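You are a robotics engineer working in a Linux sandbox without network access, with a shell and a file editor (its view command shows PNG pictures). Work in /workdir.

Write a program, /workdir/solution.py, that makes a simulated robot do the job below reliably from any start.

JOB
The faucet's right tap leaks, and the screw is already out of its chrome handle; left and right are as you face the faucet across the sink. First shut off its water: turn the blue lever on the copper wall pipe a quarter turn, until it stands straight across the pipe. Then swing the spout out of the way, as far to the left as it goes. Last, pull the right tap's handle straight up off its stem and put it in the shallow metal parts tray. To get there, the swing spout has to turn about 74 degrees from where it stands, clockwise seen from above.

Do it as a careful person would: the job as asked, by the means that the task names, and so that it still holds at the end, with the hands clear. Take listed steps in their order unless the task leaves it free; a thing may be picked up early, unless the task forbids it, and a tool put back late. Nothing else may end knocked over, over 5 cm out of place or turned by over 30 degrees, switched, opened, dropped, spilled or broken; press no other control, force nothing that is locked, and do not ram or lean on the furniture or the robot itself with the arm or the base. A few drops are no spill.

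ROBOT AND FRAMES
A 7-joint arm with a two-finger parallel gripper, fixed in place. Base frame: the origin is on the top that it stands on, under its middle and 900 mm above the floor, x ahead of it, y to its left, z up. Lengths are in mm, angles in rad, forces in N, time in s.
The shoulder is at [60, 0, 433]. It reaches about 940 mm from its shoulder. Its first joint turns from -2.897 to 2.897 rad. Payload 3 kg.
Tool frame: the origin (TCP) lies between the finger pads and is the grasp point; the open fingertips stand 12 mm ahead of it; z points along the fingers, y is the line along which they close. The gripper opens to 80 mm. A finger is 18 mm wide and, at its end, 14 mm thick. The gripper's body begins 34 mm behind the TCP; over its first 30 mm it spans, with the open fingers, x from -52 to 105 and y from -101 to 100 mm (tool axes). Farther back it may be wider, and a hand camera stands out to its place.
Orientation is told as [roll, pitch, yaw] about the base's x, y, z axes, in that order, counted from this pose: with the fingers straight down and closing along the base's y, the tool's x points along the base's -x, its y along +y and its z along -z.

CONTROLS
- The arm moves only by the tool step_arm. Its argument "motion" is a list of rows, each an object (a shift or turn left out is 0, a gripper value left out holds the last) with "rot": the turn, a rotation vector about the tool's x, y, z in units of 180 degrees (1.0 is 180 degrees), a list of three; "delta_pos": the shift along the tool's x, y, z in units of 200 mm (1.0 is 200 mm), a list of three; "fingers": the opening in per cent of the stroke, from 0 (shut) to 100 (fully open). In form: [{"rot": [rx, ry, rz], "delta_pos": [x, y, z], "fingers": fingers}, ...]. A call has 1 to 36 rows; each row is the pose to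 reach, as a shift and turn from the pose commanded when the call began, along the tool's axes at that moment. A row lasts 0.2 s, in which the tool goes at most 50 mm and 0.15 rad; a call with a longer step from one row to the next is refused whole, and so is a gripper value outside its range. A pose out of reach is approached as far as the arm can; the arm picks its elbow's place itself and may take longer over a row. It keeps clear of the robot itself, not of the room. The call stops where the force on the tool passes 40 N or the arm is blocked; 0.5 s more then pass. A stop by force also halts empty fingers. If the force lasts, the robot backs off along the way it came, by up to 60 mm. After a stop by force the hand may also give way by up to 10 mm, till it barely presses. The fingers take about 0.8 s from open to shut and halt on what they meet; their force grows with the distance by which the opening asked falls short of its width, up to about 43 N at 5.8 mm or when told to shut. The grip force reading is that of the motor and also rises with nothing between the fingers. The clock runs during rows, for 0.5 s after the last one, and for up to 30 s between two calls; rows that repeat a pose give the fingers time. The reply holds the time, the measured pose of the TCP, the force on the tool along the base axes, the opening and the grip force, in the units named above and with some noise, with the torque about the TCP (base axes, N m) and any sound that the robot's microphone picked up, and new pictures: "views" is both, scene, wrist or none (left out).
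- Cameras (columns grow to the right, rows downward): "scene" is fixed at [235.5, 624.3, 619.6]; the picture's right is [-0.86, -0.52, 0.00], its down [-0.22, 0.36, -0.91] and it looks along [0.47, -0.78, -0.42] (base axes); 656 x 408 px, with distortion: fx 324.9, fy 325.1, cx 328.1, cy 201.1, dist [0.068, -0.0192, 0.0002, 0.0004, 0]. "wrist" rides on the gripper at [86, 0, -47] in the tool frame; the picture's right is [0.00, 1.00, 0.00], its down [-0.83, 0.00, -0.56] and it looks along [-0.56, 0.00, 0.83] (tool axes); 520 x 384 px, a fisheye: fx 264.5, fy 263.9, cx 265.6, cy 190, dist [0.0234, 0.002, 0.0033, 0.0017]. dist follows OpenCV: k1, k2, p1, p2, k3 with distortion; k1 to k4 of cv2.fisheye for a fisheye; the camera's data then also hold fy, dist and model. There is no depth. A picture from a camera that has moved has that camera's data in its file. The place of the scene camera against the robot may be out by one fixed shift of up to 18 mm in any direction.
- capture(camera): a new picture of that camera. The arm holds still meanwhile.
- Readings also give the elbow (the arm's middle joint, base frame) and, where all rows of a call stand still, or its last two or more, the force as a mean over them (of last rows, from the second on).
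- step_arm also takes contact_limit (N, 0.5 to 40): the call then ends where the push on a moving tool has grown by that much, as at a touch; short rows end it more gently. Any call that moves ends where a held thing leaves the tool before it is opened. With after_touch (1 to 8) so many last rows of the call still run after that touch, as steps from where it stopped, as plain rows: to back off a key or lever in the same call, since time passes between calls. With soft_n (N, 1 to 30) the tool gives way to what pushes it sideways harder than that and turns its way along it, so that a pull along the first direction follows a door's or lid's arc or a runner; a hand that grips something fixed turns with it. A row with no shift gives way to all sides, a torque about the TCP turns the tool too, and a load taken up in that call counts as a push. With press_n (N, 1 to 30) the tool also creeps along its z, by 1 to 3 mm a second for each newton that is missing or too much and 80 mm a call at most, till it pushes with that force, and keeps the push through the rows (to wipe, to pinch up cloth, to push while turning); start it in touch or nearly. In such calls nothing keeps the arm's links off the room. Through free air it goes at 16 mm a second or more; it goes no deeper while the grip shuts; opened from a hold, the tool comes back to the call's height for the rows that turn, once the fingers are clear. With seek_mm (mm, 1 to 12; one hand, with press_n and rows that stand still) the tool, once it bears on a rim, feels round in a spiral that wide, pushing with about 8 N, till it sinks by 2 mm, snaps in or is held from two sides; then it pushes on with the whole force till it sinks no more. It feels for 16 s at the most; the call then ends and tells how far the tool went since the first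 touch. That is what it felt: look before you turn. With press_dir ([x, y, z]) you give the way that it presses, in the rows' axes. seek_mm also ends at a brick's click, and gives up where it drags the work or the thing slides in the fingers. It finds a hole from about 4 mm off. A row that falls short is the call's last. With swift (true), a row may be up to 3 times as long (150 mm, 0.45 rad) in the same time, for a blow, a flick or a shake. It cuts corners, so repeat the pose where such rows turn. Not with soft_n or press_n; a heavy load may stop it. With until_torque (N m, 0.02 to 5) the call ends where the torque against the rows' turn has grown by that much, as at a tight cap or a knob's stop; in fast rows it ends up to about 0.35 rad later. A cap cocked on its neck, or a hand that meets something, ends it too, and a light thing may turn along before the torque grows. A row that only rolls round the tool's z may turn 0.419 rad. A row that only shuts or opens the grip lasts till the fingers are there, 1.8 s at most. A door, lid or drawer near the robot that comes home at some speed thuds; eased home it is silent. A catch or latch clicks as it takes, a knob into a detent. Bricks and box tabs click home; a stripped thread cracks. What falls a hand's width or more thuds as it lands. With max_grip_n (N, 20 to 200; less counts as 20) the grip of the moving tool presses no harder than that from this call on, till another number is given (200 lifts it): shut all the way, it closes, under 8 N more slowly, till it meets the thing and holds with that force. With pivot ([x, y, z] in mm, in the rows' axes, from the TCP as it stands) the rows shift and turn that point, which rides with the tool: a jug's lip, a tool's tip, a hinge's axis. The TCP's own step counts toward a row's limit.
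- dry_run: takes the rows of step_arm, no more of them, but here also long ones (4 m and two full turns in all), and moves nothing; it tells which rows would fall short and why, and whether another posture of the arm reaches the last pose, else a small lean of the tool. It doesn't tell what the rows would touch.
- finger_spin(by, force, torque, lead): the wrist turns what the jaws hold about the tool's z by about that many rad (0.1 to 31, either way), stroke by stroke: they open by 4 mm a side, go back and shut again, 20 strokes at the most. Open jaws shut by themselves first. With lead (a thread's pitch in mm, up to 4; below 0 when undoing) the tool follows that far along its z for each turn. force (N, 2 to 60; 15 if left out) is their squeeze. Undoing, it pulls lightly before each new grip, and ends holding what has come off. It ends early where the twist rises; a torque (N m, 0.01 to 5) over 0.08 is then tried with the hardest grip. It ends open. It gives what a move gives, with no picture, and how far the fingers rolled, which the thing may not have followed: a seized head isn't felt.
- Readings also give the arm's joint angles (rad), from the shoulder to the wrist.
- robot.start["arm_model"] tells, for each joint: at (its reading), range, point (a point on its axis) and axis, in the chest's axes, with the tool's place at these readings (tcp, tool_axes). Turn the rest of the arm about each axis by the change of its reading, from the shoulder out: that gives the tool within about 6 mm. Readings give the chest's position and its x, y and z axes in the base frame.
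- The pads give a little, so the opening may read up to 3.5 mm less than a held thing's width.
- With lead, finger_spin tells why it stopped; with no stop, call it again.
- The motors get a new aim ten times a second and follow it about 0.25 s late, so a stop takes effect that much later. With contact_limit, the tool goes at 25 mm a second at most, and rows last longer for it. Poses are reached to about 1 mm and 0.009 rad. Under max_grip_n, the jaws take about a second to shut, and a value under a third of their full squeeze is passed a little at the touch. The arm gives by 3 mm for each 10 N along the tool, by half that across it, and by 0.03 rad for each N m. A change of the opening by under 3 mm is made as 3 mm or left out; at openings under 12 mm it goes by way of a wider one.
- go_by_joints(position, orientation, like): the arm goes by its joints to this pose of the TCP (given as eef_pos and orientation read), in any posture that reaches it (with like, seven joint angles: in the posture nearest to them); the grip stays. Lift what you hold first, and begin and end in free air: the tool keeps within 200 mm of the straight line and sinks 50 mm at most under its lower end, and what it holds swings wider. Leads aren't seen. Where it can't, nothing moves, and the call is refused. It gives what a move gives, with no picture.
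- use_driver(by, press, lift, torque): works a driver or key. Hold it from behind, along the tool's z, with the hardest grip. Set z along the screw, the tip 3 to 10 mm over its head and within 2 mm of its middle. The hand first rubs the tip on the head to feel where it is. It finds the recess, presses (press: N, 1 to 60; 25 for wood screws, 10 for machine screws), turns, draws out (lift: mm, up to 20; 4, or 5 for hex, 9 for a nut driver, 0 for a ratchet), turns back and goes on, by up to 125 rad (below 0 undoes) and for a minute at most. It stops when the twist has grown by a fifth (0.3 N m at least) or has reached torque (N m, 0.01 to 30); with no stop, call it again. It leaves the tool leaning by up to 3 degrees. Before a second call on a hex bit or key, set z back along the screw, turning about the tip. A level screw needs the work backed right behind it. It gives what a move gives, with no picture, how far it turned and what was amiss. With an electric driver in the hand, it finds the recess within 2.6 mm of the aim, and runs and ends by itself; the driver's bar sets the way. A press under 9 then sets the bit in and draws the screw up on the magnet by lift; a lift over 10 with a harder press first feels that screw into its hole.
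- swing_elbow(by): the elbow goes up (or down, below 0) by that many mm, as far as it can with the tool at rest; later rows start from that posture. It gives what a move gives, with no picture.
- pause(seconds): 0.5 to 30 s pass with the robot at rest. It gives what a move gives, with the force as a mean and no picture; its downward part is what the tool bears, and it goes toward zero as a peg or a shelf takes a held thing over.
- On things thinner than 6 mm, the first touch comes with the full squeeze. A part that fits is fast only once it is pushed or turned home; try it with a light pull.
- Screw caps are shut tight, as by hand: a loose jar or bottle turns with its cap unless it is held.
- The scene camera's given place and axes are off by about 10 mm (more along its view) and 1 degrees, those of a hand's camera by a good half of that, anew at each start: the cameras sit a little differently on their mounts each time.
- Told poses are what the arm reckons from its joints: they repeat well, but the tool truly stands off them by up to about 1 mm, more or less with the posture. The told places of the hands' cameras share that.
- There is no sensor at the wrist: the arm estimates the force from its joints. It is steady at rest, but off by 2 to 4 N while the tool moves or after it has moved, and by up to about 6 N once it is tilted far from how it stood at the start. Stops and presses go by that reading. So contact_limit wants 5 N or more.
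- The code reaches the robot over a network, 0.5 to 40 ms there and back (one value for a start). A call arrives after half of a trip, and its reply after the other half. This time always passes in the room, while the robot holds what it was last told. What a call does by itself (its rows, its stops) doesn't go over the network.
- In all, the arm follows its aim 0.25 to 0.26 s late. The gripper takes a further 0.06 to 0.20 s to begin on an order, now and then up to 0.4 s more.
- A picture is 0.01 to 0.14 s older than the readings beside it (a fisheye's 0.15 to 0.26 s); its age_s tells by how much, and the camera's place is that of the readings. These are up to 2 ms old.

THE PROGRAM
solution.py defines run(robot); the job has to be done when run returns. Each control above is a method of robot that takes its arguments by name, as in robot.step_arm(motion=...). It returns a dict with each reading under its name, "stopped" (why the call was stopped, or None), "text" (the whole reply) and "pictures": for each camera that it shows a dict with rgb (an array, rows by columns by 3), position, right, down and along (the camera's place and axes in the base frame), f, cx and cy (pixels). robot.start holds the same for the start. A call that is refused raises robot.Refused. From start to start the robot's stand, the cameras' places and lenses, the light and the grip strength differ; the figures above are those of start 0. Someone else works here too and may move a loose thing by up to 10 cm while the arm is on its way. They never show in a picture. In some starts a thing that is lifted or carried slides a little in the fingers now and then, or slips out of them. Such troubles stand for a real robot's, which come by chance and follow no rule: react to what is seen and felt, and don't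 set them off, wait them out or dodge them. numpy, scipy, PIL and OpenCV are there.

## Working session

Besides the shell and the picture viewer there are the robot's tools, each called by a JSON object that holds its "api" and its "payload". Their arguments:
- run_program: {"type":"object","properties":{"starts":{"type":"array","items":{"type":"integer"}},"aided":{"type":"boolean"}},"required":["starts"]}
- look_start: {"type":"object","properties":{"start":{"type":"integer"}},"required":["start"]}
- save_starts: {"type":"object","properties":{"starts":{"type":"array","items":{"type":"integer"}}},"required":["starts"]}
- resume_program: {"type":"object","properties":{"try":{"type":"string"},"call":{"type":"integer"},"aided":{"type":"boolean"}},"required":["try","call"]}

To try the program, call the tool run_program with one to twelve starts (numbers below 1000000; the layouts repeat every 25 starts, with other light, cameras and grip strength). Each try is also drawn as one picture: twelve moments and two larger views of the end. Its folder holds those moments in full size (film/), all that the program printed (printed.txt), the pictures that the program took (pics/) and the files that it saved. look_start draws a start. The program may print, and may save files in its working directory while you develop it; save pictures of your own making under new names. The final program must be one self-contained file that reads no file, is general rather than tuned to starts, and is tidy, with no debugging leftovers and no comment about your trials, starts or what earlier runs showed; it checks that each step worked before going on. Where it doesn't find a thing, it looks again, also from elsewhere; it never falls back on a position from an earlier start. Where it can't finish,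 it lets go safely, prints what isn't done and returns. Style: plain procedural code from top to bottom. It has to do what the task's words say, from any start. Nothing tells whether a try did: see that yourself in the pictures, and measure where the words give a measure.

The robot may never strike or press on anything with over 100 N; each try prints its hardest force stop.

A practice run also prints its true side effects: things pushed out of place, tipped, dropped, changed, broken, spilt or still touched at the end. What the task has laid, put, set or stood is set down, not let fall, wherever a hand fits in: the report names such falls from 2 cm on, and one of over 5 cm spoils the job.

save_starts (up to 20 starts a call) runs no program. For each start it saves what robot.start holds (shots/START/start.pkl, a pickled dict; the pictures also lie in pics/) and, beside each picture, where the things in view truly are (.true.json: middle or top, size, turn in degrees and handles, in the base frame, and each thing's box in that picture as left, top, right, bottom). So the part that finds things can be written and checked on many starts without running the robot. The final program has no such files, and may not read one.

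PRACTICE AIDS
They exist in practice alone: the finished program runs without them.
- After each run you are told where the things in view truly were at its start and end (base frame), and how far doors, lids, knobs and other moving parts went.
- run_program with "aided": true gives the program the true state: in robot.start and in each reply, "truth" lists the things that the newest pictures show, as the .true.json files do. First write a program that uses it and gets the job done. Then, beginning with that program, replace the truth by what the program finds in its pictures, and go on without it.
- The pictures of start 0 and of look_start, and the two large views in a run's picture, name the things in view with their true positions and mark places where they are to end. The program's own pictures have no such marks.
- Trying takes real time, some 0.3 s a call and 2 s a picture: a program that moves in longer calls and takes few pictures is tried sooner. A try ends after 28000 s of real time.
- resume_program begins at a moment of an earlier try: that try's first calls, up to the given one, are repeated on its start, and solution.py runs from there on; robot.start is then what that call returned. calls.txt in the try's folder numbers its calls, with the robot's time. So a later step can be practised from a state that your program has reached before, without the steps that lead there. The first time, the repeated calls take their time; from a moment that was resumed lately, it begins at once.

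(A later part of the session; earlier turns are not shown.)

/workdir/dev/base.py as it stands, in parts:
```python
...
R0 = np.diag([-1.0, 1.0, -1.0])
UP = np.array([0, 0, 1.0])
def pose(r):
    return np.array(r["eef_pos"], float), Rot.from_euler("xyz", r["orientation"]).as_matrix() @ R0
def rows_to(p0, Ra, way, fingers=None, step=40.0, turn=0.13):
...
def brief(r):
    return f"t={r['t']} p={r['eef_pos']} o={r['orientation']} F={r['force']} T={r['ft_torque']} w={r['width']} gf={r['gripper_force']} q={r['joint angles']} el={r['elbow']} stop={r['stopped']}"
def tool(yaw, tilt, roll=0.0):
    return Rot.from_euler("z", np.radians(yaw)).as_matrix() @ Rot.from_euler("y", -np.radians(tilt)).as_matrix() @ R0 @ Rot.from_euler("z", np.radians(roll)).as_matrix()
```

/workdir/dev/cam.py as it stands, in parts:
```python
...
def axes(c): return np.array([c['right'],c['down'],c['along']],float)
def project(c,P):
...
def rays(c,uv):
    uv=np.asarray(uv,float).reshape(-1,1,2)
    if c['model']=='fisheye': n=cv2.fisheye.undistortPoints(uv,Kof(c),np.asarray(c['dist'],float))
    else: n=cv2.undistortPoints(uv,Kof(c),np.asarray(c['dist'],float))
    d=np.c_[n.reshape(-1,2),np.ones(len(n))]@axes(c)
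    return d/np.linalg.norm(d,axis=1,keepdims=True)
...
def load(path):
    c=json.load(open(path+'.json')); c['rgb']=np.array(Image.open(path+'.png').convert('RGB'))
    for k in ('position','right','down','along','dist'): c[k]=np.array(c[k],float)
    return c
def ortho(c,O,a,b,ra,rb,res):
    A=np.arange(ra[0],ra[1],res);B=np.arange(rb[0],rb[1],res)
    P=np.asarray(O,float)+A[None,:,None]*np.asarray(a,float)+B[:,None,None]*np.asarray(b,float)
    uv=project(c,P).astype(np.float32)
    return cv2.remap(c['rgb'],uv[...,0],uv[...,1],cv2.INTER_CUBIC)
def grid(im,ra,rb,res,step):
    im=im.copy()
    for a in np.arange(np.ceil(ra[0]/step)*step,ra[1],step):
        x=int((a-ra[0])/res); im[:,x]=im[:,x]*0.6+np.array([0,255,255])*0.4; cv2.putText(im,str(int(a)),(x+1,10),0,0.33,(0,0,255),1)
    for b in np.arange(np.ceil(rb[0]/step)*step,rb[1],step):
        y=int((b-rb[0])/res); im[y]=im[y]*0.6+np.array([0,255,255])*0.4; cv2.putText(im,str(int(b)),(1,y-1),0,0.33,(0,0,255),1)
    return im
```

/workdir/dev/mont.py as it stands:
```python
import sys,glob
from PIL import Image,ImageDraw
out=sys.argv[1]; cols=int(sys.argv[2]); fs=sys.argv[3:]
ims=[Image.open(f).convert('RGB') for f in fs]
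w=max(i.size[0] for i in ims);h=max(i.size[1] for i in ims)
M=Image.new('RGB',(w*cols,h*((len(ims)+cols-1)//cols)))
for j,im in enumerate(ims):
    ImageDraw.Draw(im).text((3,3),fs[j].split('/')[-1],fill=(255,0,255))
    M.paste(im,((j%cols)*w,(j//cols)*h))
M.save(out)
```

View /workdir/dev/a.png

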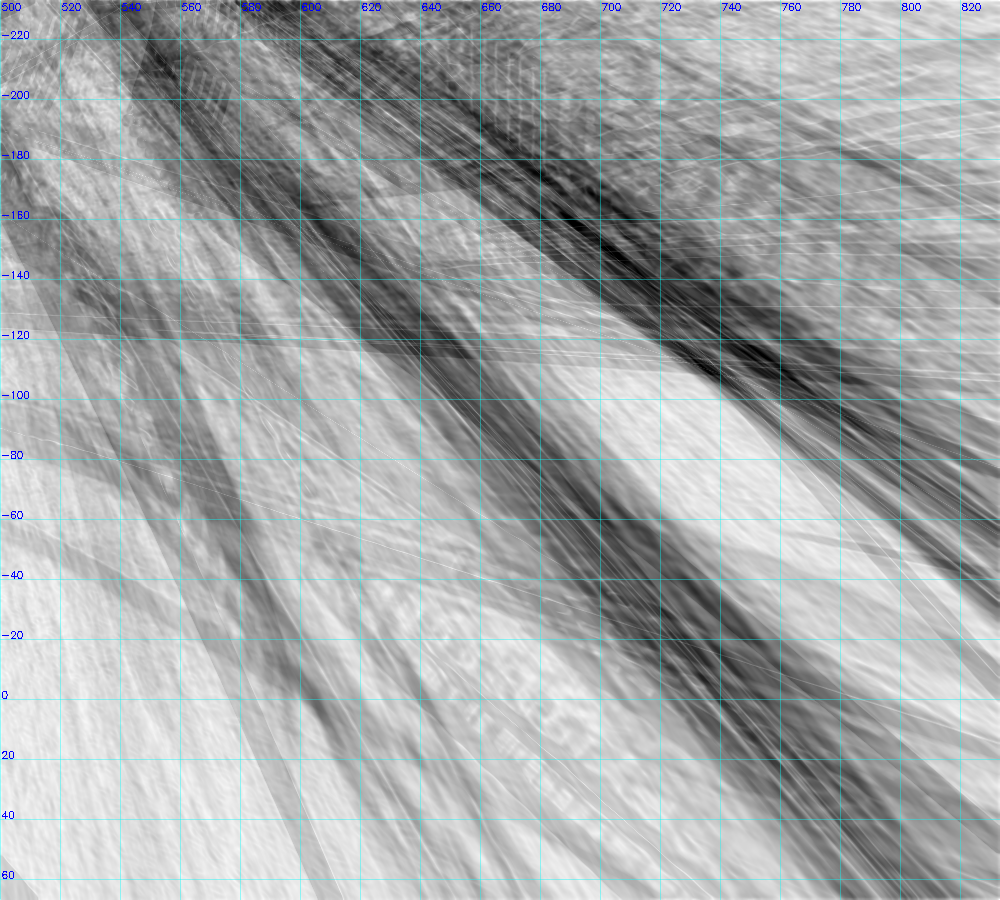

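```bash
cd /workdir && cat dev/base.py > solution.py; cat >> solution.py <<'E'
def run(robot):
    S = {"r": robot.start}
    log = []
    T = {}
    def note(r):
        S["r"] = r
        for t in r.get("truth", []): T[t["name"]] = t
    note(robot.start)
    def go(way, tag="", fingers=None, step=40.0, **kw):
        p, R = pose(S["r"])
        rows = rows_to(p, R, way, fingers, step)
        r = robot.step_arm(motion=rows, **kw); note(r)
        print(tag, len(rows), "miss", np.round(way[-1][0] - pose(r)[0], 1), brief(r))
        return r
    def look(tag):
        r = robot.capture(camera="wrist")
        if not log: print(r.keys(), r["text"])
        for t in r.get("truth", []): T[t["name"]] = t
        log.append(dict(tag=tag, cam=r["pictures"]["wrist"], r={k: v for k, v in S["r"].items() if k != "pictures"}, truth=dict(T)))
        pickle.dump(log, open("log.pkl", "wb"))
    def grip(f):
        note(robot.step_arm(motion=[{"fingers": f}]))
    p, R = pose(S["r"])
    az0 = np.degrees(np.arctan2(p[1], p[0] - 60))
    azs = [-90, -60, -30, 0, 30, 60, 90]
    if az0 > 0: azs = azs[::-1]
    def out(az, rad=400, z=520): return np.array([60 + rad * np.cos(np.radians(az)), rad * np.sin(np.radians(az)), z]), tool(az, 12)
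    def like(az): return [np.radians(az), -0.5, 0, 2.3, 0, 1.1, 0]
    def joints(az):
        q, Q = out(az)
        r = robot.go_by_joints(position=q.tolist(), orientation=Rot.from_matrix(Q @ R0).as_euler("xyz").tolist(), like=like(az)); note(r)
        print("joints", brief(r))
    joints(az0)
    for az in azs:
        joints(az); look(f"survey{az}")
    V = T["cold shut-off valve"]; n = np.array(V["axis"], float); n /= np.linalg.norm(n); u = np.cross(UP, n)
    H = np.degrees(np.arctan2(-n[1], -n[0]))
    C = np.array(V["pivot"], float) + 3 * n
    azl = np.degrees(np.arctan2(C[1], C[0] - 60))
    joints(azl)
    go([(C + 130 * n - 70 * u + 150 * UP, tool(H - 20, 15))], "lv1"); look("lever1")
    go([(C + 130 * n + 70 * u + 150 * UP, tool(H + 20, 15))], "lv2"); look("lever2")
    def lp(a, out=2):
        t = np.radians(a); d = u * np.sin(t) + UP * np.cos(t); tt = u * np.cos(t) - UP * np.sin(t)
        return C + 85 * d - 8.5 * tt - 14 * u + 13 * UP + out * n, tool(H, np.interp(a, [25, 75], [38, 18]))
    q, Q = lp(-8)
    go([(q + 70 * n + 40 * UP, Q)], "pre"); look("lever3")
    grip(0); look("shut")
    go([(q, Q)], "in", step=12); look("lever4")
    for a in (0, 10, 25, 40, 55, 70, 80):
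        go([lp(a - 5), lp(a)], f"arc{a}", step=6)
    look("lever5")
    r = go([lp(85), lp(90), lp(97)], "end", step=3, contact_limit=10); print(r["text"]); look("lever6")
    print(T["cold shut-off valve"])
    p, R = pose(S["r"])
    go([(p + 20 * UP + 5 * n, R), (p + 80 * UP + 80 * n, R)], "off", step=15)
    grip(100)
    go([(C + 130 * n + 50 * u + 120 * UP, tool(H, 15))], "lv7"); look("lever7")
    go([out(azl)], "back")
    joints(azl)
    F = np.array(T["swing spout"]["pivot"], float); F[2] = 0
    azf = np.degrees(np.arctan2(F[1], F[0] - 60))
    joints(azf)
    go([(F + 110 * n - 40 * u + 280 * UP, tool(H, 0))], "f1"); look("faucet1")
    go([(F + 60 * n + 130 * u + 240 * UP, tool(H + 50, 5))], "f2"); look("faucet2")
    def sp(b, z=143):
        t = np.radians(b); e = n * np.cos(t) + u * np.sin(t); tt = u * np.cos(t) - n * np.sin(t)
        return F + 105 * e + 8 * tt + 14 * u + 9 * n + z * UP, tool(H, 8)
    go([sp(30, 220)], "spre"); look("faucet3")
    grip(0)
    go([sp(30)], "sin", step=12); look("faucet4")
    for b in (15, 0, -20, -40, -50):
        go([sp(b + 10), sp(b + 5), sp(b)], f"sarc{b}", step=8)
    r = go([sp(-55), sp(-60), sp(-68)], "send", step=3, contact_limit=8); print(r["text"]); look("faucet5")
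    print(T["swing spout"])
    go([sp(-50), sp(-50, 230)], "soff", step=15)
    grip(100)
    go([(F + 90 * n + 30 * u + 230 * UP, tool(H, 0))], "f6"); look("faucet6")
    go([(F + 40 * n + 120 * u + 220 * UP, tool(H + 75, 15))], "f7"); look("faucet7")
    go([(F + 35 * n + 100 * u + 150 * UP, tool(H + 80, 25))], "f8"); look("faucet8")
    go([(F + 60 * n + 160 * u + 180 * UP, tool(H + 80, 25)), (F + 130 * n + 420 * u + 200 * UP, tool(H + 80, 10))], "t1"); look("tray1")
    go([(F + 130 * n + 470 * u + 130 * UP, tool(H + 80, 20))], "t2"); look("tray2")
E
```

```text
(no output)
```

{"api": "run_program", "payload": {"starts": [4], "aided": true}}

```text
start 4: the program ran to its end; ended at 82 s after 71 calls; force stops 0; side effects: none; picture: runs/005_start4/film.png
truly, at the start (base frame, mm): cold shut-off valve middle [674.0, -120.0, 285.0], turned to 90.0 degrees (shut 0.0, open 90.0); swing spout middle [586.0, 431.0, 121.0], turned to 17.0 degrees (shut -60.0, open 60.0); hot shut-off valve middle [674.0, 35.0, 230.0], turned to -0.0 degrees (shut 0.0, open 90.0)
truly, at the end (base frame, mm): cold shut-off valve middle [674.0, -175.0, 230.0], turned to -0.0 degrees (shut 0.0, open 90.0); swing spout middle [617.0, 508.0, 121.0], turned to -60.0 degrees (shut -60.0, open 60.0); parts tray middle [520.0, -25.0, 7.0], turned -90.0 degrees; new washer middle [550.0, -5.0, 6.0], turned -90.0 degrees; small o-ring middle [547.0, -40.0, 5.0], turned -90.0 degrees; new washer middle [545.0, 25.0, 6.0], turned -90.0 degrees; worn washer middle [545.0, -75.0, 6.0], turned -90.0 degrees; thread tape spool middle [540.0, -165.0, 8.0], turned -90.0 degrees; hot shut-off valve middle [674.0, 35.0, 230.0], turned to -0.0 degrees (shut 0.0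, open 90.0); cold index cap middle [630.0, -150.0, 2.0], turned -90.0 degrees; combination wrench middle [350.0, -70.0, 5.0], turned -148.0 degrees; flat screwdriver middle [315.0, 75.0, 13.0], turned -156.0 degrees; adjustable spanner middle [340.0, -170.0, 8.0], turned -156.0 degrees; cold tap handle middle [650.0, 395.0, 52.0], turned -90.0 degrees
truly, parts that move: cold shut-off valve turns from 0 (shut) to 90 (open) degrees: 90 at the start, -0 to 90 on the way, -0 at the end; swing spout turns from -60 (shut) to 60 (open) degrees: 17 at the start, -60 to 17 on the way, -60 at the end; hot shut-off valve turns from 0 (shut) to 90 (open) degrees: -0 at the start, -0 to -0 on the way, -0 at the end; aerators drawer slides from 0 (shut) to 115 (open) mm: 0 at the start, 0 to 0 on the way, 0 at the end; nuts drawer slides from 0 (shut) to 115 (open) mm: 0 at the start, 0 to 0 on the way, 0 at the end; caps drawer slides from 0 (shut) to 115 (open) mm: 0 at the start, 0 to 0 on the way, 0 at the end; spout outlet turns from 0 (shut) to 0 (open) degrees: 0 at the start, 0 to 0 on the way, 0 at the end
s [12.8  6.1  1. ] t=69.3 p=[581.4, 524.3, 142.0] o=[0.002, -0.142, 0.002] F=[-4.1, -2.0, 0.0] T=[0.11, -0.09, 0.15] w=0.0 gf=22.0 q=[0.738, 0.937, 0.079, 1.424, -0.253, 0.696, 0.969] el=[280.3, 209.2, 554.1] stop=stopped in row 11: the force on the tool changed by as much as was asked; the commanded pose now lies on the row's line, as far along as the tool got
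t: 69.3
eef_pos: [581.4, 524.3, 142.0]
orientation: [0.002, -0.142, 0.002]
force: [-4.1, -2.0, 0.0]
ft_torque: [0.11, -0.09, 0.15]
width: 0.0
gripper_force: 22.0
joint angles: [0.738, 0.937, 0.079, 1.424, -0.253, 0.696, 0.969]
elbow: [280.3, 209.2, 554.1]
joints allow a turn about the tool's z of: [1.571, -4.887]
chest position: [0.1, 0.1, 433.0]
chest axes: [[1.0, 0.0, 0.0], [0.0, 1.0, 0.0], [0.0, 0.0, 1.0]]
stopped in row 11: the force on the tool changed by as much as was asked; the commanded pose now lies on the row's line, as far along as the tool got
{'name': 'swing spout', 'centre': [617.0, 508.0, 121.0], 'handles': [[607.0, 525.0, 134.0]], 'moves': 'turns', 'axis': [0.0, 0.0, 1.0], 'pivot': [650.0, 450.0, 61.0], 'now': -60.0, 'shut_open': [-60.0, 60.0]}
soff 8 miss [-0.5  0.9 -2.1] t=71.5 p=[567.9, 510.4, 232.1] o=[0.002, -0.142, 0.0] F=[-1.8, -2.8, -0.4] T=[0.31, -0.27, -0.12] w=0.0 gf=21.7 q=[0.724, 0.712, 0.096, 1.576, -0.234, 0.768, 0.955] el=[256.0, 184.0, 619.1] stop=None
f6 3 miss [-0.2  0.6 -0.2] t=74.3 p=[560.2, 419.4, 230.2] o=[0.007, 0.0, -0.005] F=[-0.6, 0.0, -0.6] T=[-0.04, 0.13, -0.08] w=80.0 gf=0.0 q=[0.555, 0.569, 0.155, 1.812, -0.113, 0.766, 0.771] el=[256.1, 137.0, 655.0] stop=None
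f7 11 miss [-0.1 -0.5 -0.5] t=77.1 p=[610.1, 330.5, 220.5] o=[-0.002, -0.26, 1.316] F=[-1.7, -1.6, 0.9] T=[0.24, -0.05, -0.03] w=80.0 gf=0.1 q=[-0.007, 0.583, 0.531, 2.002, -0.188, 0.459, -0.73] el=[294.0, 39.8, 657.1] stop=None
f8 2 miss [-0.5 -0.4  0.4] t=78.1 p=[615.5, 350.4, 149.6] o=[0.0, -0.429, 1.389] F=[-2.4, -1.7, 0.9] T=[0.17, -0.24, -0.1] w=80.0 gf=0.0 q=[-0.072, 0.824, 0.592, 1.958, -0.19, 0.243, -0.899] el=[341.1, 26.0, 596.7] stop=None
t1 9 miss [-0.7  1.9  1.2] t=80.5 p=[520.7, 28.1, 198.8] o=[0.002, -0.18, 1.402] F=[-0.3, -0.1, 1.2] T=[-0.03, 0.06, -0.12] w=80.0 gf=0.1 q=[-0.88, 0.319, 0.841, 2.546, -0.162, 0.367, -1.318] el=[203.9, -78.0, 715.9] stop=None
t2 3 miss [ 0.3 -0.7 -0.1] t=81.7 p=[519.7, -19.3, 130.1] o=[0.0, -0.349, 1.396] F=[-1.9, 0.9, 1.4] T=[-0.06, -0.13, -0.19] w=80.0 gf=0.1 q=[-0.99, 0.606, 0.745, 2.494, -0.218, 0.239, -1.513] el=[233.0, -161.0, 657.8] stop=None
```

```bash
cd /workdir && grep -E "miss|joints t" runs/005_start4/printed.txt | sed -e 's/ o=\[[^]]*\]//; s/ T=\[[^]]*\]//; s/ gf=[0-9.]*//; s/stop=None//' | cut -c1-200 | head -34; grep dict_keys runs/005_start4/printed.txt;  python3 dev/mont.py dev/a.png 4 $(ls runs/005_start4/pics/*wrist.png | sed -n 2,17p); python3 dev/mont.py dev/b.png 4 $(ls runs/005_start4/pics/*wrist.png | sed -n 18,40p)
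```

```text
joints t=1.5 p=[401.2, 208.8, 519.8] F=[-0.3, -2.0, 1.5] w=80.0 q=[0.464, -0.634, 0.072, 2.498, 0.052, 1.07, -0.045] el=[-51.0, -49.0, 735.9] 
joints t=3.8 p=[59.8, 400.2, 520.0] F=[-0.8, -0.1, 2.2] w=80.0 q=[1.443, -0.635, 0.106, 2.494, 0.079, 1.073, -0.059] el=[36.0, -119.0, 736.1] 
joints t=5.5 p=[259.9, 346.3, 520.0] F=[-2.6, -0.7, 0.2] w=80.0 q=[0.878, -0.642, 0.141, 2.499, 0.108, 1.072, -0.094] el=[-28.1, -88.2, 735.1] 
joints t=7.0 p=[406.4, 199.9, 519.7] F=[-0.3, -1.3, 0.8] w=80.0 q=[0.476, -0.634, 0.038, 2.498, 0.031, 1.068, -0.031] el=[-49.1, -52.9, 735.9] 
joints t=8.6 p=[460.0, -0.6, 520.3] F=[-0.5, 0.5, 1.3] w=80.0 q=[-0.038, -0.635, 0.03, 2.499, 0.024, 1.065, -0.024] el=[-61.1, 7.0, 736.0] 
joints t=10.5 p=[406.6, -200.5, 520.0] F=[-1.1, -2.4, 0.6] w=80.0 q=[-0.716, -0.641, 0.159, 2.494, 0.124, 1.075, -0.099] el=[-24.9, 91.0, 735.0] 
joints t=11.9 p=[259.6, -346.3, 519.7] F=[0.5, 0.4, 0.4] w=80.0 q=[-1.131, -0.635, 0.07, 2.499, 0.051, 1.068, -0.04] el=[14.0, 112.2, 735.9] 
joints t=13.6 p=[59.6, -400.0, 520.1] F=[0.4, -1.3, 0.7] w=80.0 q=[-1.684, -0.639, 0.094, 2.501, 0.072, 1.066, -0.059] el=[82.0, 121.0, 736.0] 
joints t=16.5 p=[452.6, -76.1, 520.0] F=[-0.6, -2.4, 1.4] w=80.0 q=[-0.349, -0.637, 0.131, 2.494, 0.098, 1.077, -0.079] el=[-51.1, 51.8, 735.9] 
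lv1 5 miss [-0.7  0.3 -0.4] t=18.1 p=[544.7, -50.3, 380.4] F=[-2.1, -2.3, 0.2] w=80.0 q=[-0.407, -0.229, 0.318, 2.539, 0.009, 0.564, 0.26] el=[74.0, 21.9, 759.0] 
lv2 6 miss [-0.2  1.   0.1] t=19.9 p=[544.2, -191.0, 379.9] F=[-1.4, 0.2, -0.6] w=80.0 q=[-0.361, -0.096, -0.051, 2.379, 0.284, 0.686, -0.972] el=[106.9, -21.9, 754.9] 
pre 5 miss [-1.1 -0.9  0.4] t=21.4 p=[603.1, -84.9, 365.6] F=[-0.9, -0.7, 1.4] w=80.0 q=[-0.11, -0.017, 0.086, 2.492, 0.99, 0.01, -1.007] el=[137.1, -0.9, 750.1] 
in 7 miss [ 0.7 -0.3  0.1] t=25.0 p=[671.3, -85.5, 325.9] F=[-0.9, -1.0, -0.5] w=0.0 q=[-0.145, 0.243, 0.14, 2.244, 1.121, -0.024, -1.155] el=[215.0, -10.9, 720.0] 
arc0 3 miss [-0.3  0.2 -0.7] t=26.2 p=[672.3, -97.7, 328.7] F=[1.2, 1.5, 0.1] w=0.0 q=[-0.143, 0.237, 0.106, 2.241, 1.077, 0.014, -1.126] el=[214.1, -12.9, 720.9] 
arc10 4 miss [-0.1 -6.5 -0.9] t=27.5 p=[672.1, -105.9, 329.1] F=[-1.4, 11.1, 1.9] w=0.0 q=[-0.175, 0.241, 0.126, 2.232, 1.117, 0.01, -1.176] el=[213.9, -16.9, 720.1] 
arc25 6 miss [-0.3  1.7 -0.8] t=29.3 p=[672.3, -135.9, 324.4] F=[-2.2, 11.3, 5.3] w=0.0 q=[-0.234, 0.26, 0.124, 2.204, 1.134, 0.056, -1.244] el=[218.1, -27.1, 717.0] 
arc40 5 miss [-1.8 -0.3 -2. ] t=30.8 p=[673.8, -153.8, 315.6] F=[3.1, 9.4, 6.8] w=0.0 q=[-0.105, 0.276, -0.077, 2.203, 0.798, 0.154, -0.93] el=[223.9, -23.9, 714.9] 
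arc55 5 miss [-1.7  0.5 -1.5] t=32.4 p=[673.7, -171.3, 300.2] F=[7.9, 6.4, 8.4] w=0.0 q=[-0.047, 0.319, -0.192, 2.161, 0.623, 0.257, -0.789] el=[235.0, -24.1, 708.0] 
arc70 5 miss [ 1.7  1.9 -0.4] t=33.9 p=[670.3, -184.9, 280.5] F=[5.1, 2.6, 10.4] w=0.0 q=[-0.021, 0.372, -0.264, 2.107, 0.511, 0.377, -0.698] el=[247.9, -24.9, 698.8] 
arc80 4 miss [ 1.9  1.9 -0.5] t=35.2 p=[670.1, -190.1, 266.6] F=[-0.3, 1.5, 10.7] w=0.0 q=[-0.016, 0.408, -0.279, 2.08, 0.482, 0.401, -0.675] el=[258.0, -26.0, 691.0] 
end 10 miss [  1.8   0.7 -10.8] t=37.4 p=[670.2, -192.1, 251.9] F=[-0.7, -0.7, 0.9] w=0.0 q=[-0.04, 0.44, -0.258, 2.066, 0.504, 0.398, -0.698] el=[265.9, -28.9, 685.0] stop=stopped in row 8: the force
off 9 miss [ 0.  -0.5  0.9] t=39.8 p=[590.2, -191.6, 331.0] F=[-0.1, -1.3, 1.1] w=0.0 q=[0.012, 0.089, -0.361, 2.337, 0.314, 0.456, -0.602] el=[165.2, -28.1, 741.0] 
lv7 2 miss [-0.2  0.5  0. ] t=42.5 p=[544.2, -170.5, 350.0] F=[-0.2, -0.7, 2.2] w=79.8 q=[0.016, -0.089, -0.367, 2.475, 0.134, 0.506, -0.464] el=[108.9, -28.9, 754.8] 
back 6 miss [-0.3 -1.4 -0.7] t=44.4 p=[452.9, -75.3, 520.7] F=[-0.8, -0.4, 0.7] w=79.8 q=[-0.063, -0.635, -0.105, 2.492, -0.084, 1.077, 0.073] el=[-62.1, -1.0, 736.1] 
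joints t=45.6 p=[452.2, -76.3, 519.9] F=[-1.7, -0.9, 2.1] w=79.8 q=[-0.337, -0.642, 0.12, 2.501, 0.091, 1.068, -0.075] el=[-52.8, 50.1, 735.0] 
joints t=47.8 p=[377.7, 242.9, 519.6] F=[-0.3, -2.5, 1.7] w=79.8 q=[0.541, -0.635, 0.093, 2.498, 0.068, 1.072, -0.054] el=[-48.1, -56.0, 736.0] 
f1 10 miss [-0.5 -1.1 -1.1] t=50.4 p=[540.5, 491.1, 281.1] F=[-0.6, -0.7, 0.3] w=79.8 q=[0.6, 0.593, 0.232, 1.63, -0.164, 0.939, 0.89] el=[250.2, 153.0, 650.0] 
f2 7 miss [ 0.3 -0.1  0. ] t=52.4 p=[589.7, 320.1, 240.0] F=[-0.9, -2.1, 0.5] w=79.8 q=[0.182, 0.463, 0.361, 2.025, -0.206, 0.606, -0.209] el=[261.0, 67.0, 680.8] 
spre 7 miss [-0.   0.2  1.1] t=54.4 p=[554.1, 376.4, 218.9] F=[-1.0, -1.9, 0.7] w=79.8 q=[0.571, 0.478, 0.089, 2.028, -0.271, 0.541, 0.883] el=[239.9, 123.9, 675.9] 
sin 7 miss [ 0.1  0.3 -0.2] t=57.7 p=[554.0, 376.3, 143.2] F=[-1.8, -0.5, 0.4] w=0.0 q=[0.586, 0.642, 0.061, 1.995, -0.298, 0.405, 0.901] el=[269.8, 144.9, 637.0] 
sarc15 6 miss [-0.8  0.7 -0.7] t=59.5 p=[542.4, 400.4, 143.7] F=[1.3, -6.2, 3.7] w=0.0 q=[0.63, 0.654, 0.061, 1.97, -0.297, 0.424, 0.941] el=[265.1, 155.9, 634.2] 
sarc0 6 miss [-0.6  0.1 -0.9] t=61.2 p=[536.6, 427.9, 143.9] F=[1.4, -4.3, 4.4] w=0.0 q=[0.674, 0.684, 0.061, 1.909, -0.293, 0.464, 0.979] el=[263.1, 168.0, 626.0] 
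sarc-20 7 miss [0.7 1.1 0.8] t=63.1 p=[538.9, 463.3, 142.2] F=[-1.8, -7.2, 2.6] w=0.0 q=[0.712, 0.745, 0.065, 1.794, -0.286, 0.522, 0.998] el=[264.0, 184.2, 609.9] 
sarc-40 7 miss [ 0.8 -0.4  1. ] t=65.1 p=[554.6, 497.8, 142.0] F=[-2.8, -6.0, 2.3] w=0.0 q=[0.738, 0.833, 0.07, 1.62, -0.271, 0.613, 1.004] el=[270.0, 199.0, 585.0] 
dict_keys(['stopped', 'text', 'taken', 'truth', 'pictures']) taken
```

View /workdir/dev/a.png

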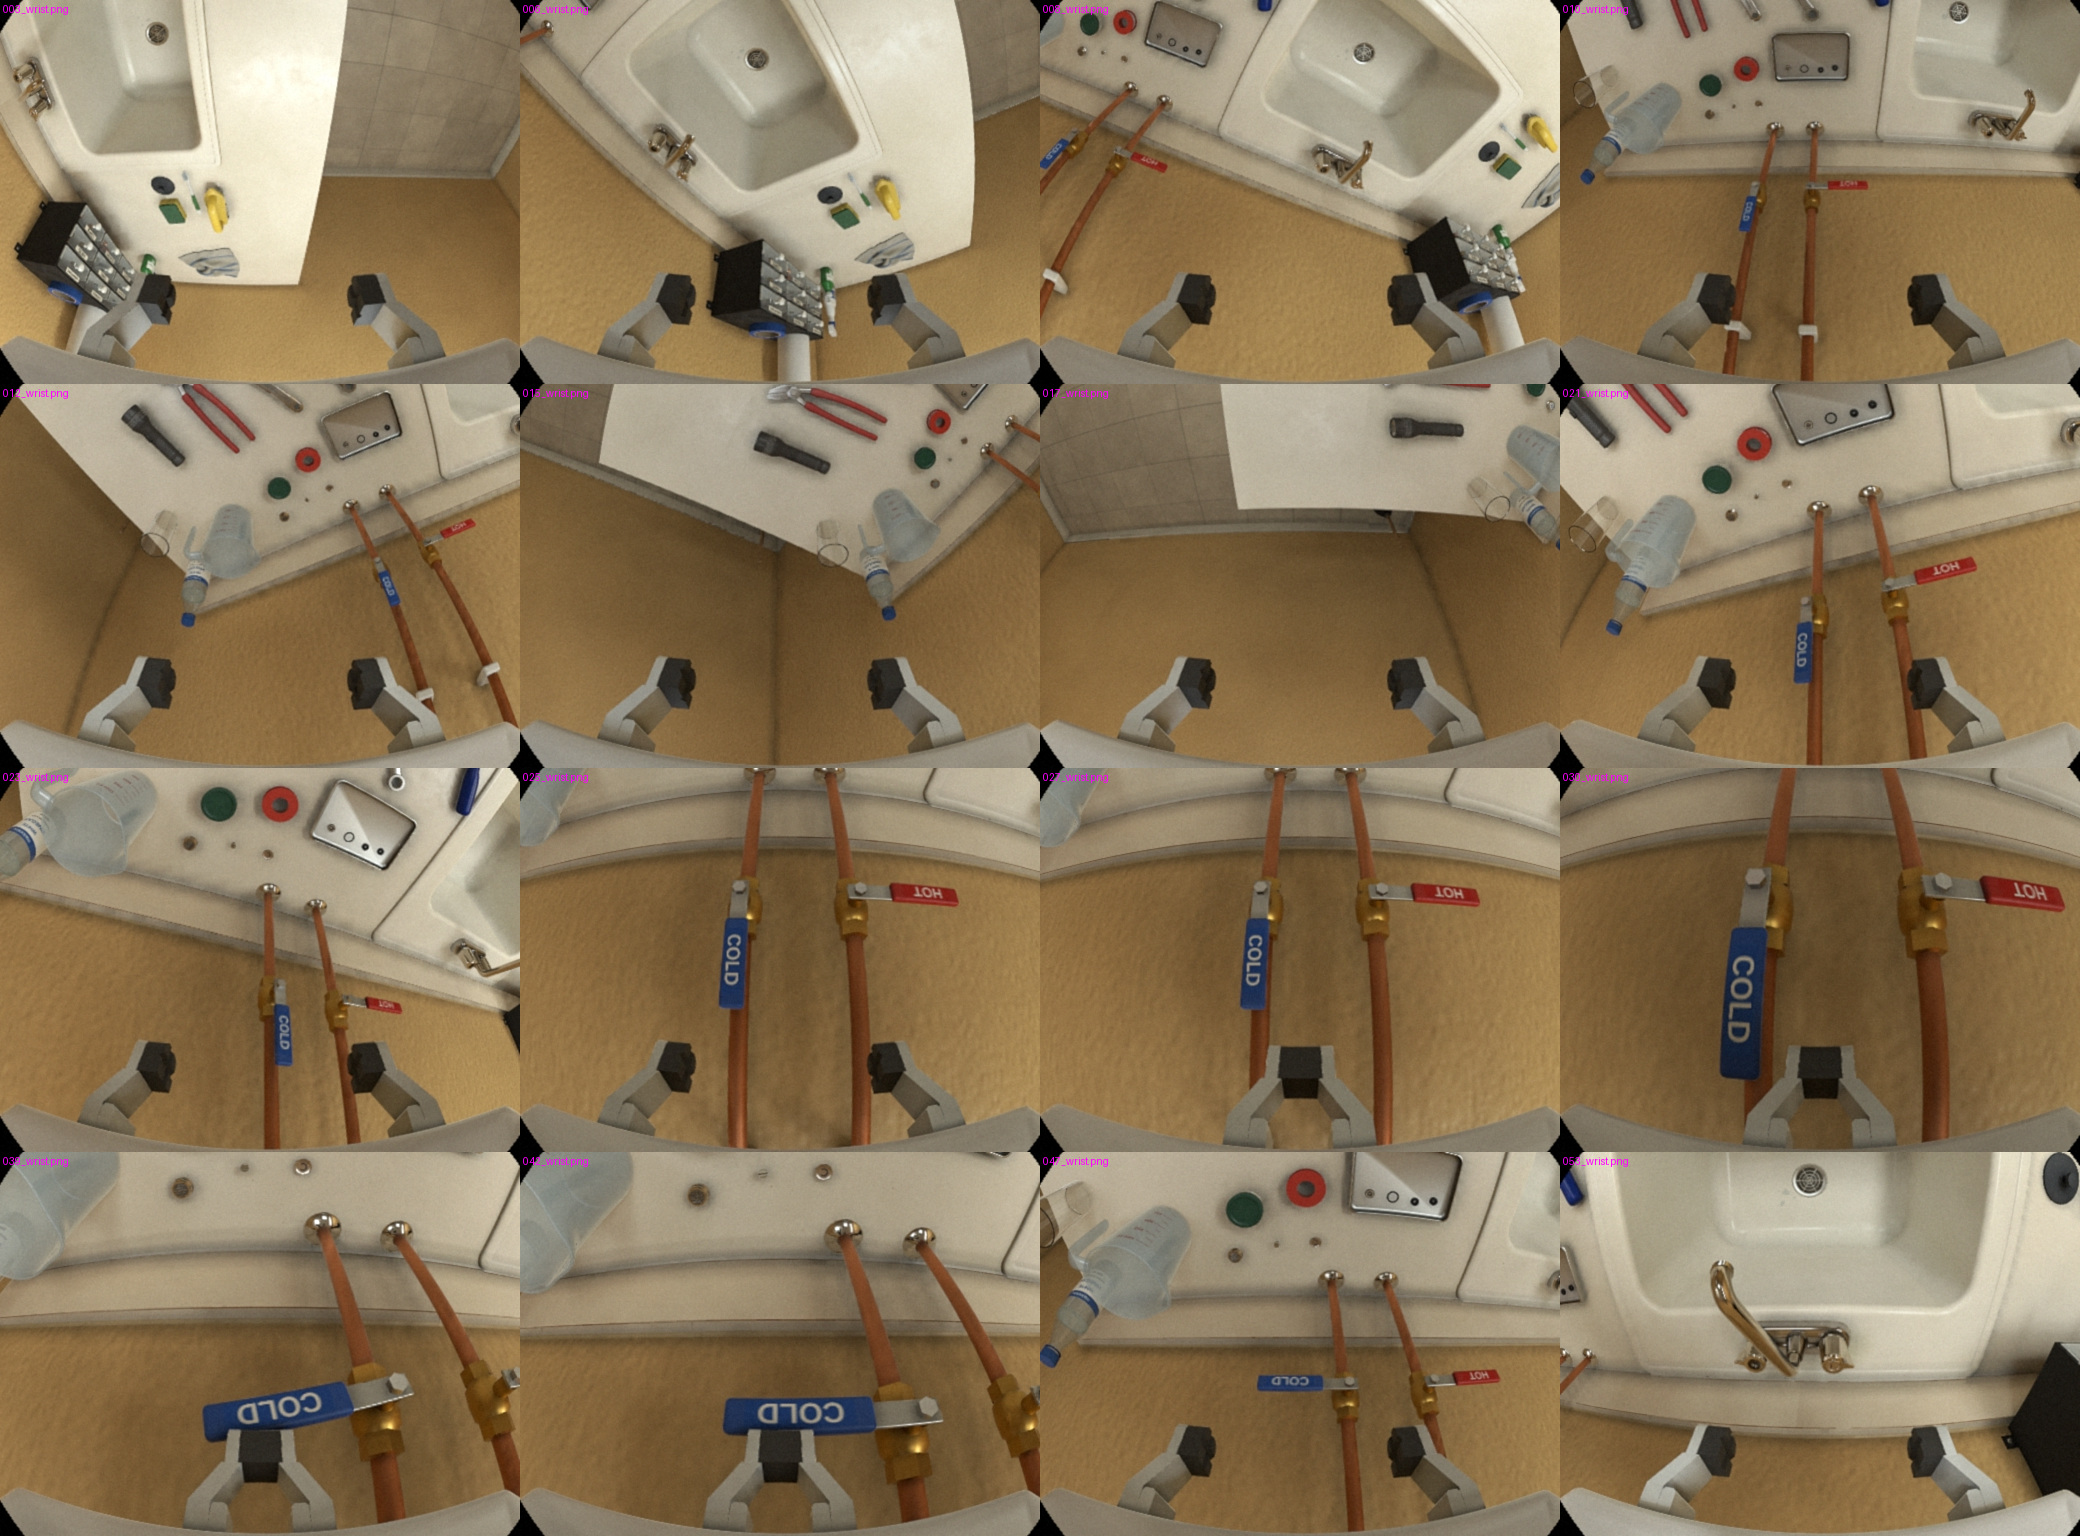

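View /workdir/dev/b.png

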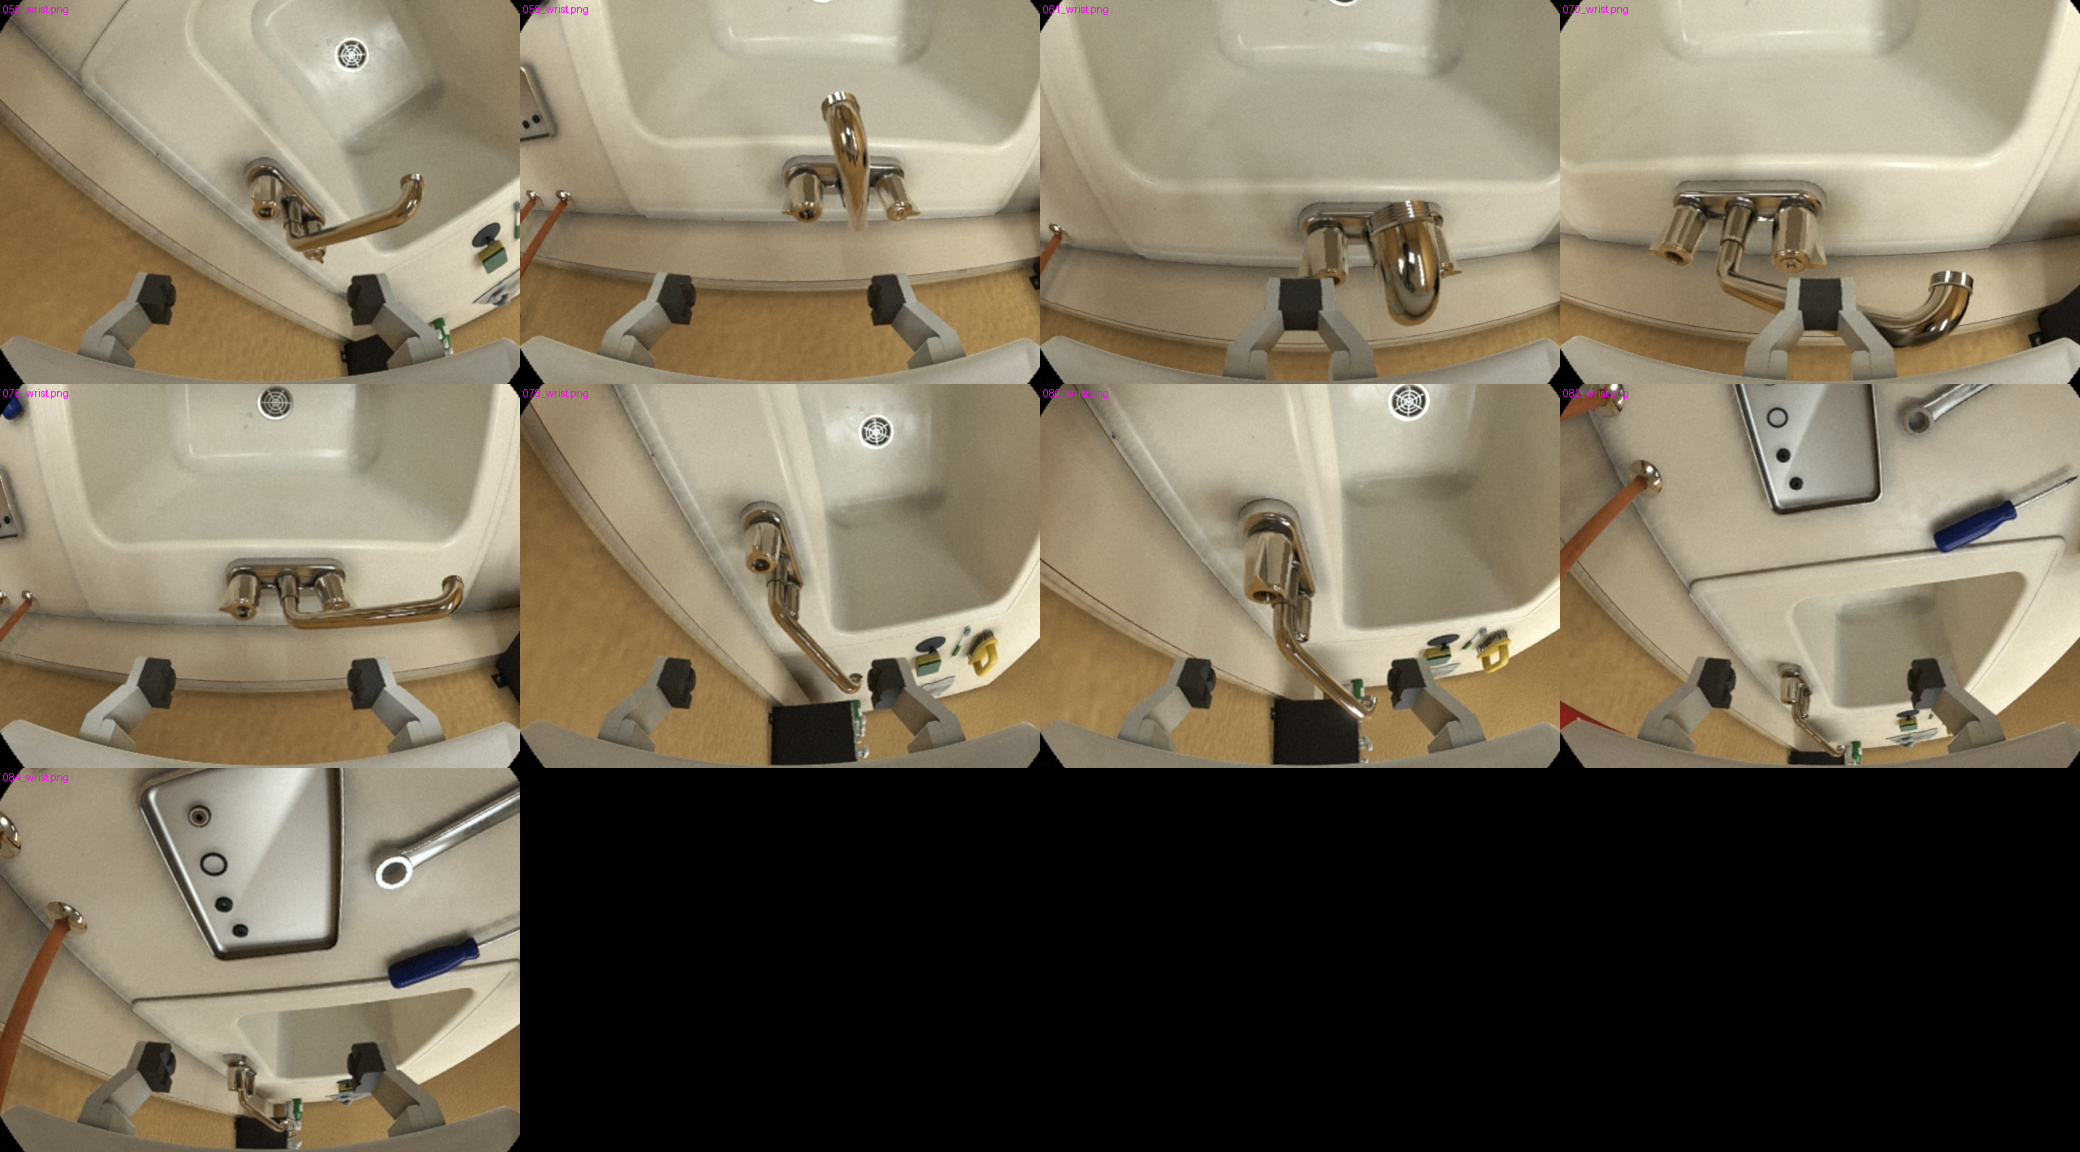

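```bash
cd /workdir && cat > dev/ba.py <<'E'
import sys; sys.path.insert(0,'dev')
from cam import *
from base import *
from scipy.optimize import least_squares
def corr(c,x):
    A=axes(c); d=dict(c); d['position']=np.asarray(c['position'])+x[:3]@A
    A=Rot.from_rotvec(x[3:6]).as_matrix().T@A
    d['right'],d['down'],d['along']=A; return d
def feats(c):
    g=cv2.cvtColor(c['rgb'],cv2.COLOR_RGB2GRAY); g=cv2.resize(g,None,fx=2,fy=2,interpolation=cv2.INTER_CUBIC)
    m=np.ones(g.shape,np.uint8); m[500:]=0; m[:100,:90]=0; m[:100,-90:]=0
    k,d=cv2.SIFT_create(contrastThreshold=0.02,enable_precise_upscale=True).detectAndCompute(g,m)
    return (np.array([p.pt for p in k])+0.5)/2-0.5,d
def calib(C,verbose=True,extra=None):
    F=[feats(c) for c in C]; loc=[]
    for i in range(len(C)):
        for j in range(i):
            b=np.asarray(C[i]['position'])-C[j]['position']
            if np.linalg.norm(b)<40 or np.linalg.norm(b)>420: continue
            back={m.queryIdx:m.trainIdx for m in cv2.BFMatcher().match(F[j][1],F[i][1])}
            ms=[m for m,n in cv2.BFMatcher().knnMatch(F[i][1],F[j][1],k=2) if m.distance<0.75*n.distance and back[m.trainIdx]==m.queryIdx]
            if len(ms)<8: continue
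            a,b=F[i][0][[m.queryIdx for m in ms]],F[j][0][[m.trainIdx for m in ms]]
            loc.append((i,j,rays(C[i],a)@axes(C[i]).T,rays(C[j],b)@axes(C[j]).T))
    def res(x,split=False):
        D=[corr(c,x) for c in C]; out=[]
        for i,j,a,b in loc:
            a=a@axes(D[i]);b=b@axes(D[j]);t=D[i]['position']-D[j]['position'];t=t/np.linalg.norm(t)
            n1=np.cross(t,a);n2=np.cross(t,b)
            out.append(264*(n1*b).sum(1)/np.sqrt((n1**2).sum(1)+(n2**2).sum(1)))
        return out if split else np.concatenate(out)
    x=np.zeros(6)
    for sc,gate in ((2,12),(1,4),(0.4,1.5)):
        rs=res(x,True); loc=[(i,j,a[abs(r)<gate],b[abs(r)<gate]) for (i,j,a,b),r in zip(loc,rs) if (abs(r)<gate).sum()>=6]
        r=least_squares(res,x,loss='cauchy',f_scale=sc,x_scale=[1,1,1,.003,.003,.003]);x=r.x
    sd=np.sqrt(np.diag(np.linalg.inv(r.jac.T@r.jac)))*0.35
    if verbose: print(len(r.fun),'med',np.median(abs(res(np.zeros(6)))).round(2),np.median(abs(r.fun)).round(2),np.round(x[:3],2),np.round(np.degrees(x[3:]),2),'sd',sd[:3].round(2),np.degrees(sd[3:]).round(2))
    return x
E
cat > dev/t4.py <<'E'
import sys; sys.path.insert(0,'dev')
from ba import *
log=pickle.load(open('runs/005_start4/log.pkl','rb'))
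C=[l['cam'] for l in log]
x=calib(C); np.save('dev/x4.npy',x)
V={l['tag']:corr(l['cam'],x) for l in log}
print(log[-1]['truth']['parts tray']); print(list(log[-1]['truth']))
ims=[]
ra,rb=(-140,80),(-180,20)
for n in ('faucet8','faucet7'):
    ims.append(grid(ortho(V[n],(650,450,0),(1,0,0),(0,0,-1),(-80,140),rb,0.25),(-80,140),rb,0.25,20))
top=np.hstack(ims)
ims=[]
s=np.radians(17); dirv=(-np.cos(s),-np.sin(s),0)
ims.append(grid(ortho(V['faucet2'],(650,450,0),dirv,(0,0,-1),(-40,180),(-180,-20),0.25),(-40,180),(-180,-20),0.25,20))
ims.append(grid(ortho(V['faucet5'],(650,450,0),(0,-1,0),(0,0,-1),(-110,110),(-130,30),0.25),(-110,110),(-130,30),0.25,20))
Image.fromarray(np.vstack([top,np.hstack(ims)])).save('dev/a.png')
# wall profile: lines from several views
import itertools
for tag,y0 in (('lever7',-230),('lever5',-230),('lever4',-170),('survey0',100),('faucet6',300),('faucet5',400),('faucet8',400),('faucet7',400),('tray2',200)):
    c=V[tag]; o=c['position']
    ang=np.radians(np.arange(10,100,0.1))
    acc=0
    for dy in range(-15,16,3):
        P=np.stack([o[0]+200*np.sin(ang),np.full_like(ang,y0+dy),o[2]-200*np.cos(ang)],-1)
        uv=project(c,P).astype(np.float32)
        acc=acc+cv2.remap(c['rgb'],uv[None,:,0],uv[None,:,1],cv2.INTER_CUBIC)[0].astype(float)
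    from scipy.ndimage import gaussian_filter1d as gf
    sat=gf(np.log((acc[:,0]+30)/(acc[:,2]+30)),2,order=1)
    k=np.argmax(sat[(ang>np.radians(25))&(ang<np.radians(88))])+(ang<=np.radians(25)).sum()
    a=ang[k]; print(tag,o.round(0),np.degrees(a).round(1),'z at x=750,755,760,770',[round(o[2]-(X-o[0])/np.tan(a),1) for X in (750,755,760,770)])
E
time python3 dev/t4.py
```

```text
1537 med 1.0 0.45 [ -3.87  -4.49 -13.73] [0.46 0.24 0.51] sd [0.28 0.45 0.17] [0.02 0.03 0.02]
{'name': 'parts tray', 'centre': [520.0, -25.0, 7.0], 'size': [160.0, 110.0, 14.0], 'yaw': -90.0, 'tilt': 0, 'foot_top_z': [0.0, 14.0]}
['cold shut-off valve', 'swing spout', 'hot shut-off valve', 'worn washer', 'parts tray', 'thread tape spool', 'cold index cap', 'lid', 'cold handle screw', 'grease tub', 'combination wrench', 'flat screwdriver', 'small o-ring', 'new washer', 'measuring jug', 'aerator', 'vinegar bottle cap', 'adjustable spanner', 'long flat-nose pliers', 'vinegar bottle', 'hot tap handle', 'cold tap handle', 'aerators drawer', 'nuts drawer', 'caps drawer', 'spout outlet', 'hot index cap', 'compression nut', 'copper end cap', 'sink stopper']
lever7 [ 437. -175.  379.] 49.7 z at x=750,755,760,770 [np.float64(113.8), np.float64(109.5), np.float64(105.3), np.float64(96.8)]
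lever5 [ 562. -194.  291.] 70.4 z at x=750,755,760,770 [np.float64(223.9), np.float64(222.1), np.float64(220.3), np.float64(216.7)]
lever4 [562. -90. 311.] 28.1 z at x=750,755,760,770 [np.float64(-42.3), np.float64(-51.7), np.float64(-61.0), np.float64(-79.8)]
survey0 [354.  -4. 555.] 42.6 z at x=750,755,760,770 [np.float64(125.0), np.float64(119.5), np.float64(114.1), np.float64(103.2)]
faucet6 [464. 416. 287.] 44.3 z at x=750,755,760,770 [np.float64(-6.2), np.float64(-11.3), np.float64(-16.5), np.float64(-26.7)]
faucet5 [478. 520. 184.] 74.9 z at x=750,755,760,770 [np.float64(111.0), np.float64(109.6), np.float64(108.3), np.float64(105.6)]
faucet8 [600. 240. 161.] 72.9 z at x=750,755,760,770 [np.float64(114.5), np.float64(113.0), np.float64(111.5), np.float64(108.4)]
faucet7 [587. 225. 250.] 51.5 z at x=750,755,760,770 [np.float64(120.9), np.float64(116.9), np.float64(113.0), np.float64(105.0)]
tray2 [ 505. -128.  150.] 81.4 z at x=750,755,760,770 [np.float64(113.1), np.float64(112.3), np.float64(111.6), np.float64(110.0)]
real	0m5.463s
user	0m7.455s
sys	0m0.417s
```

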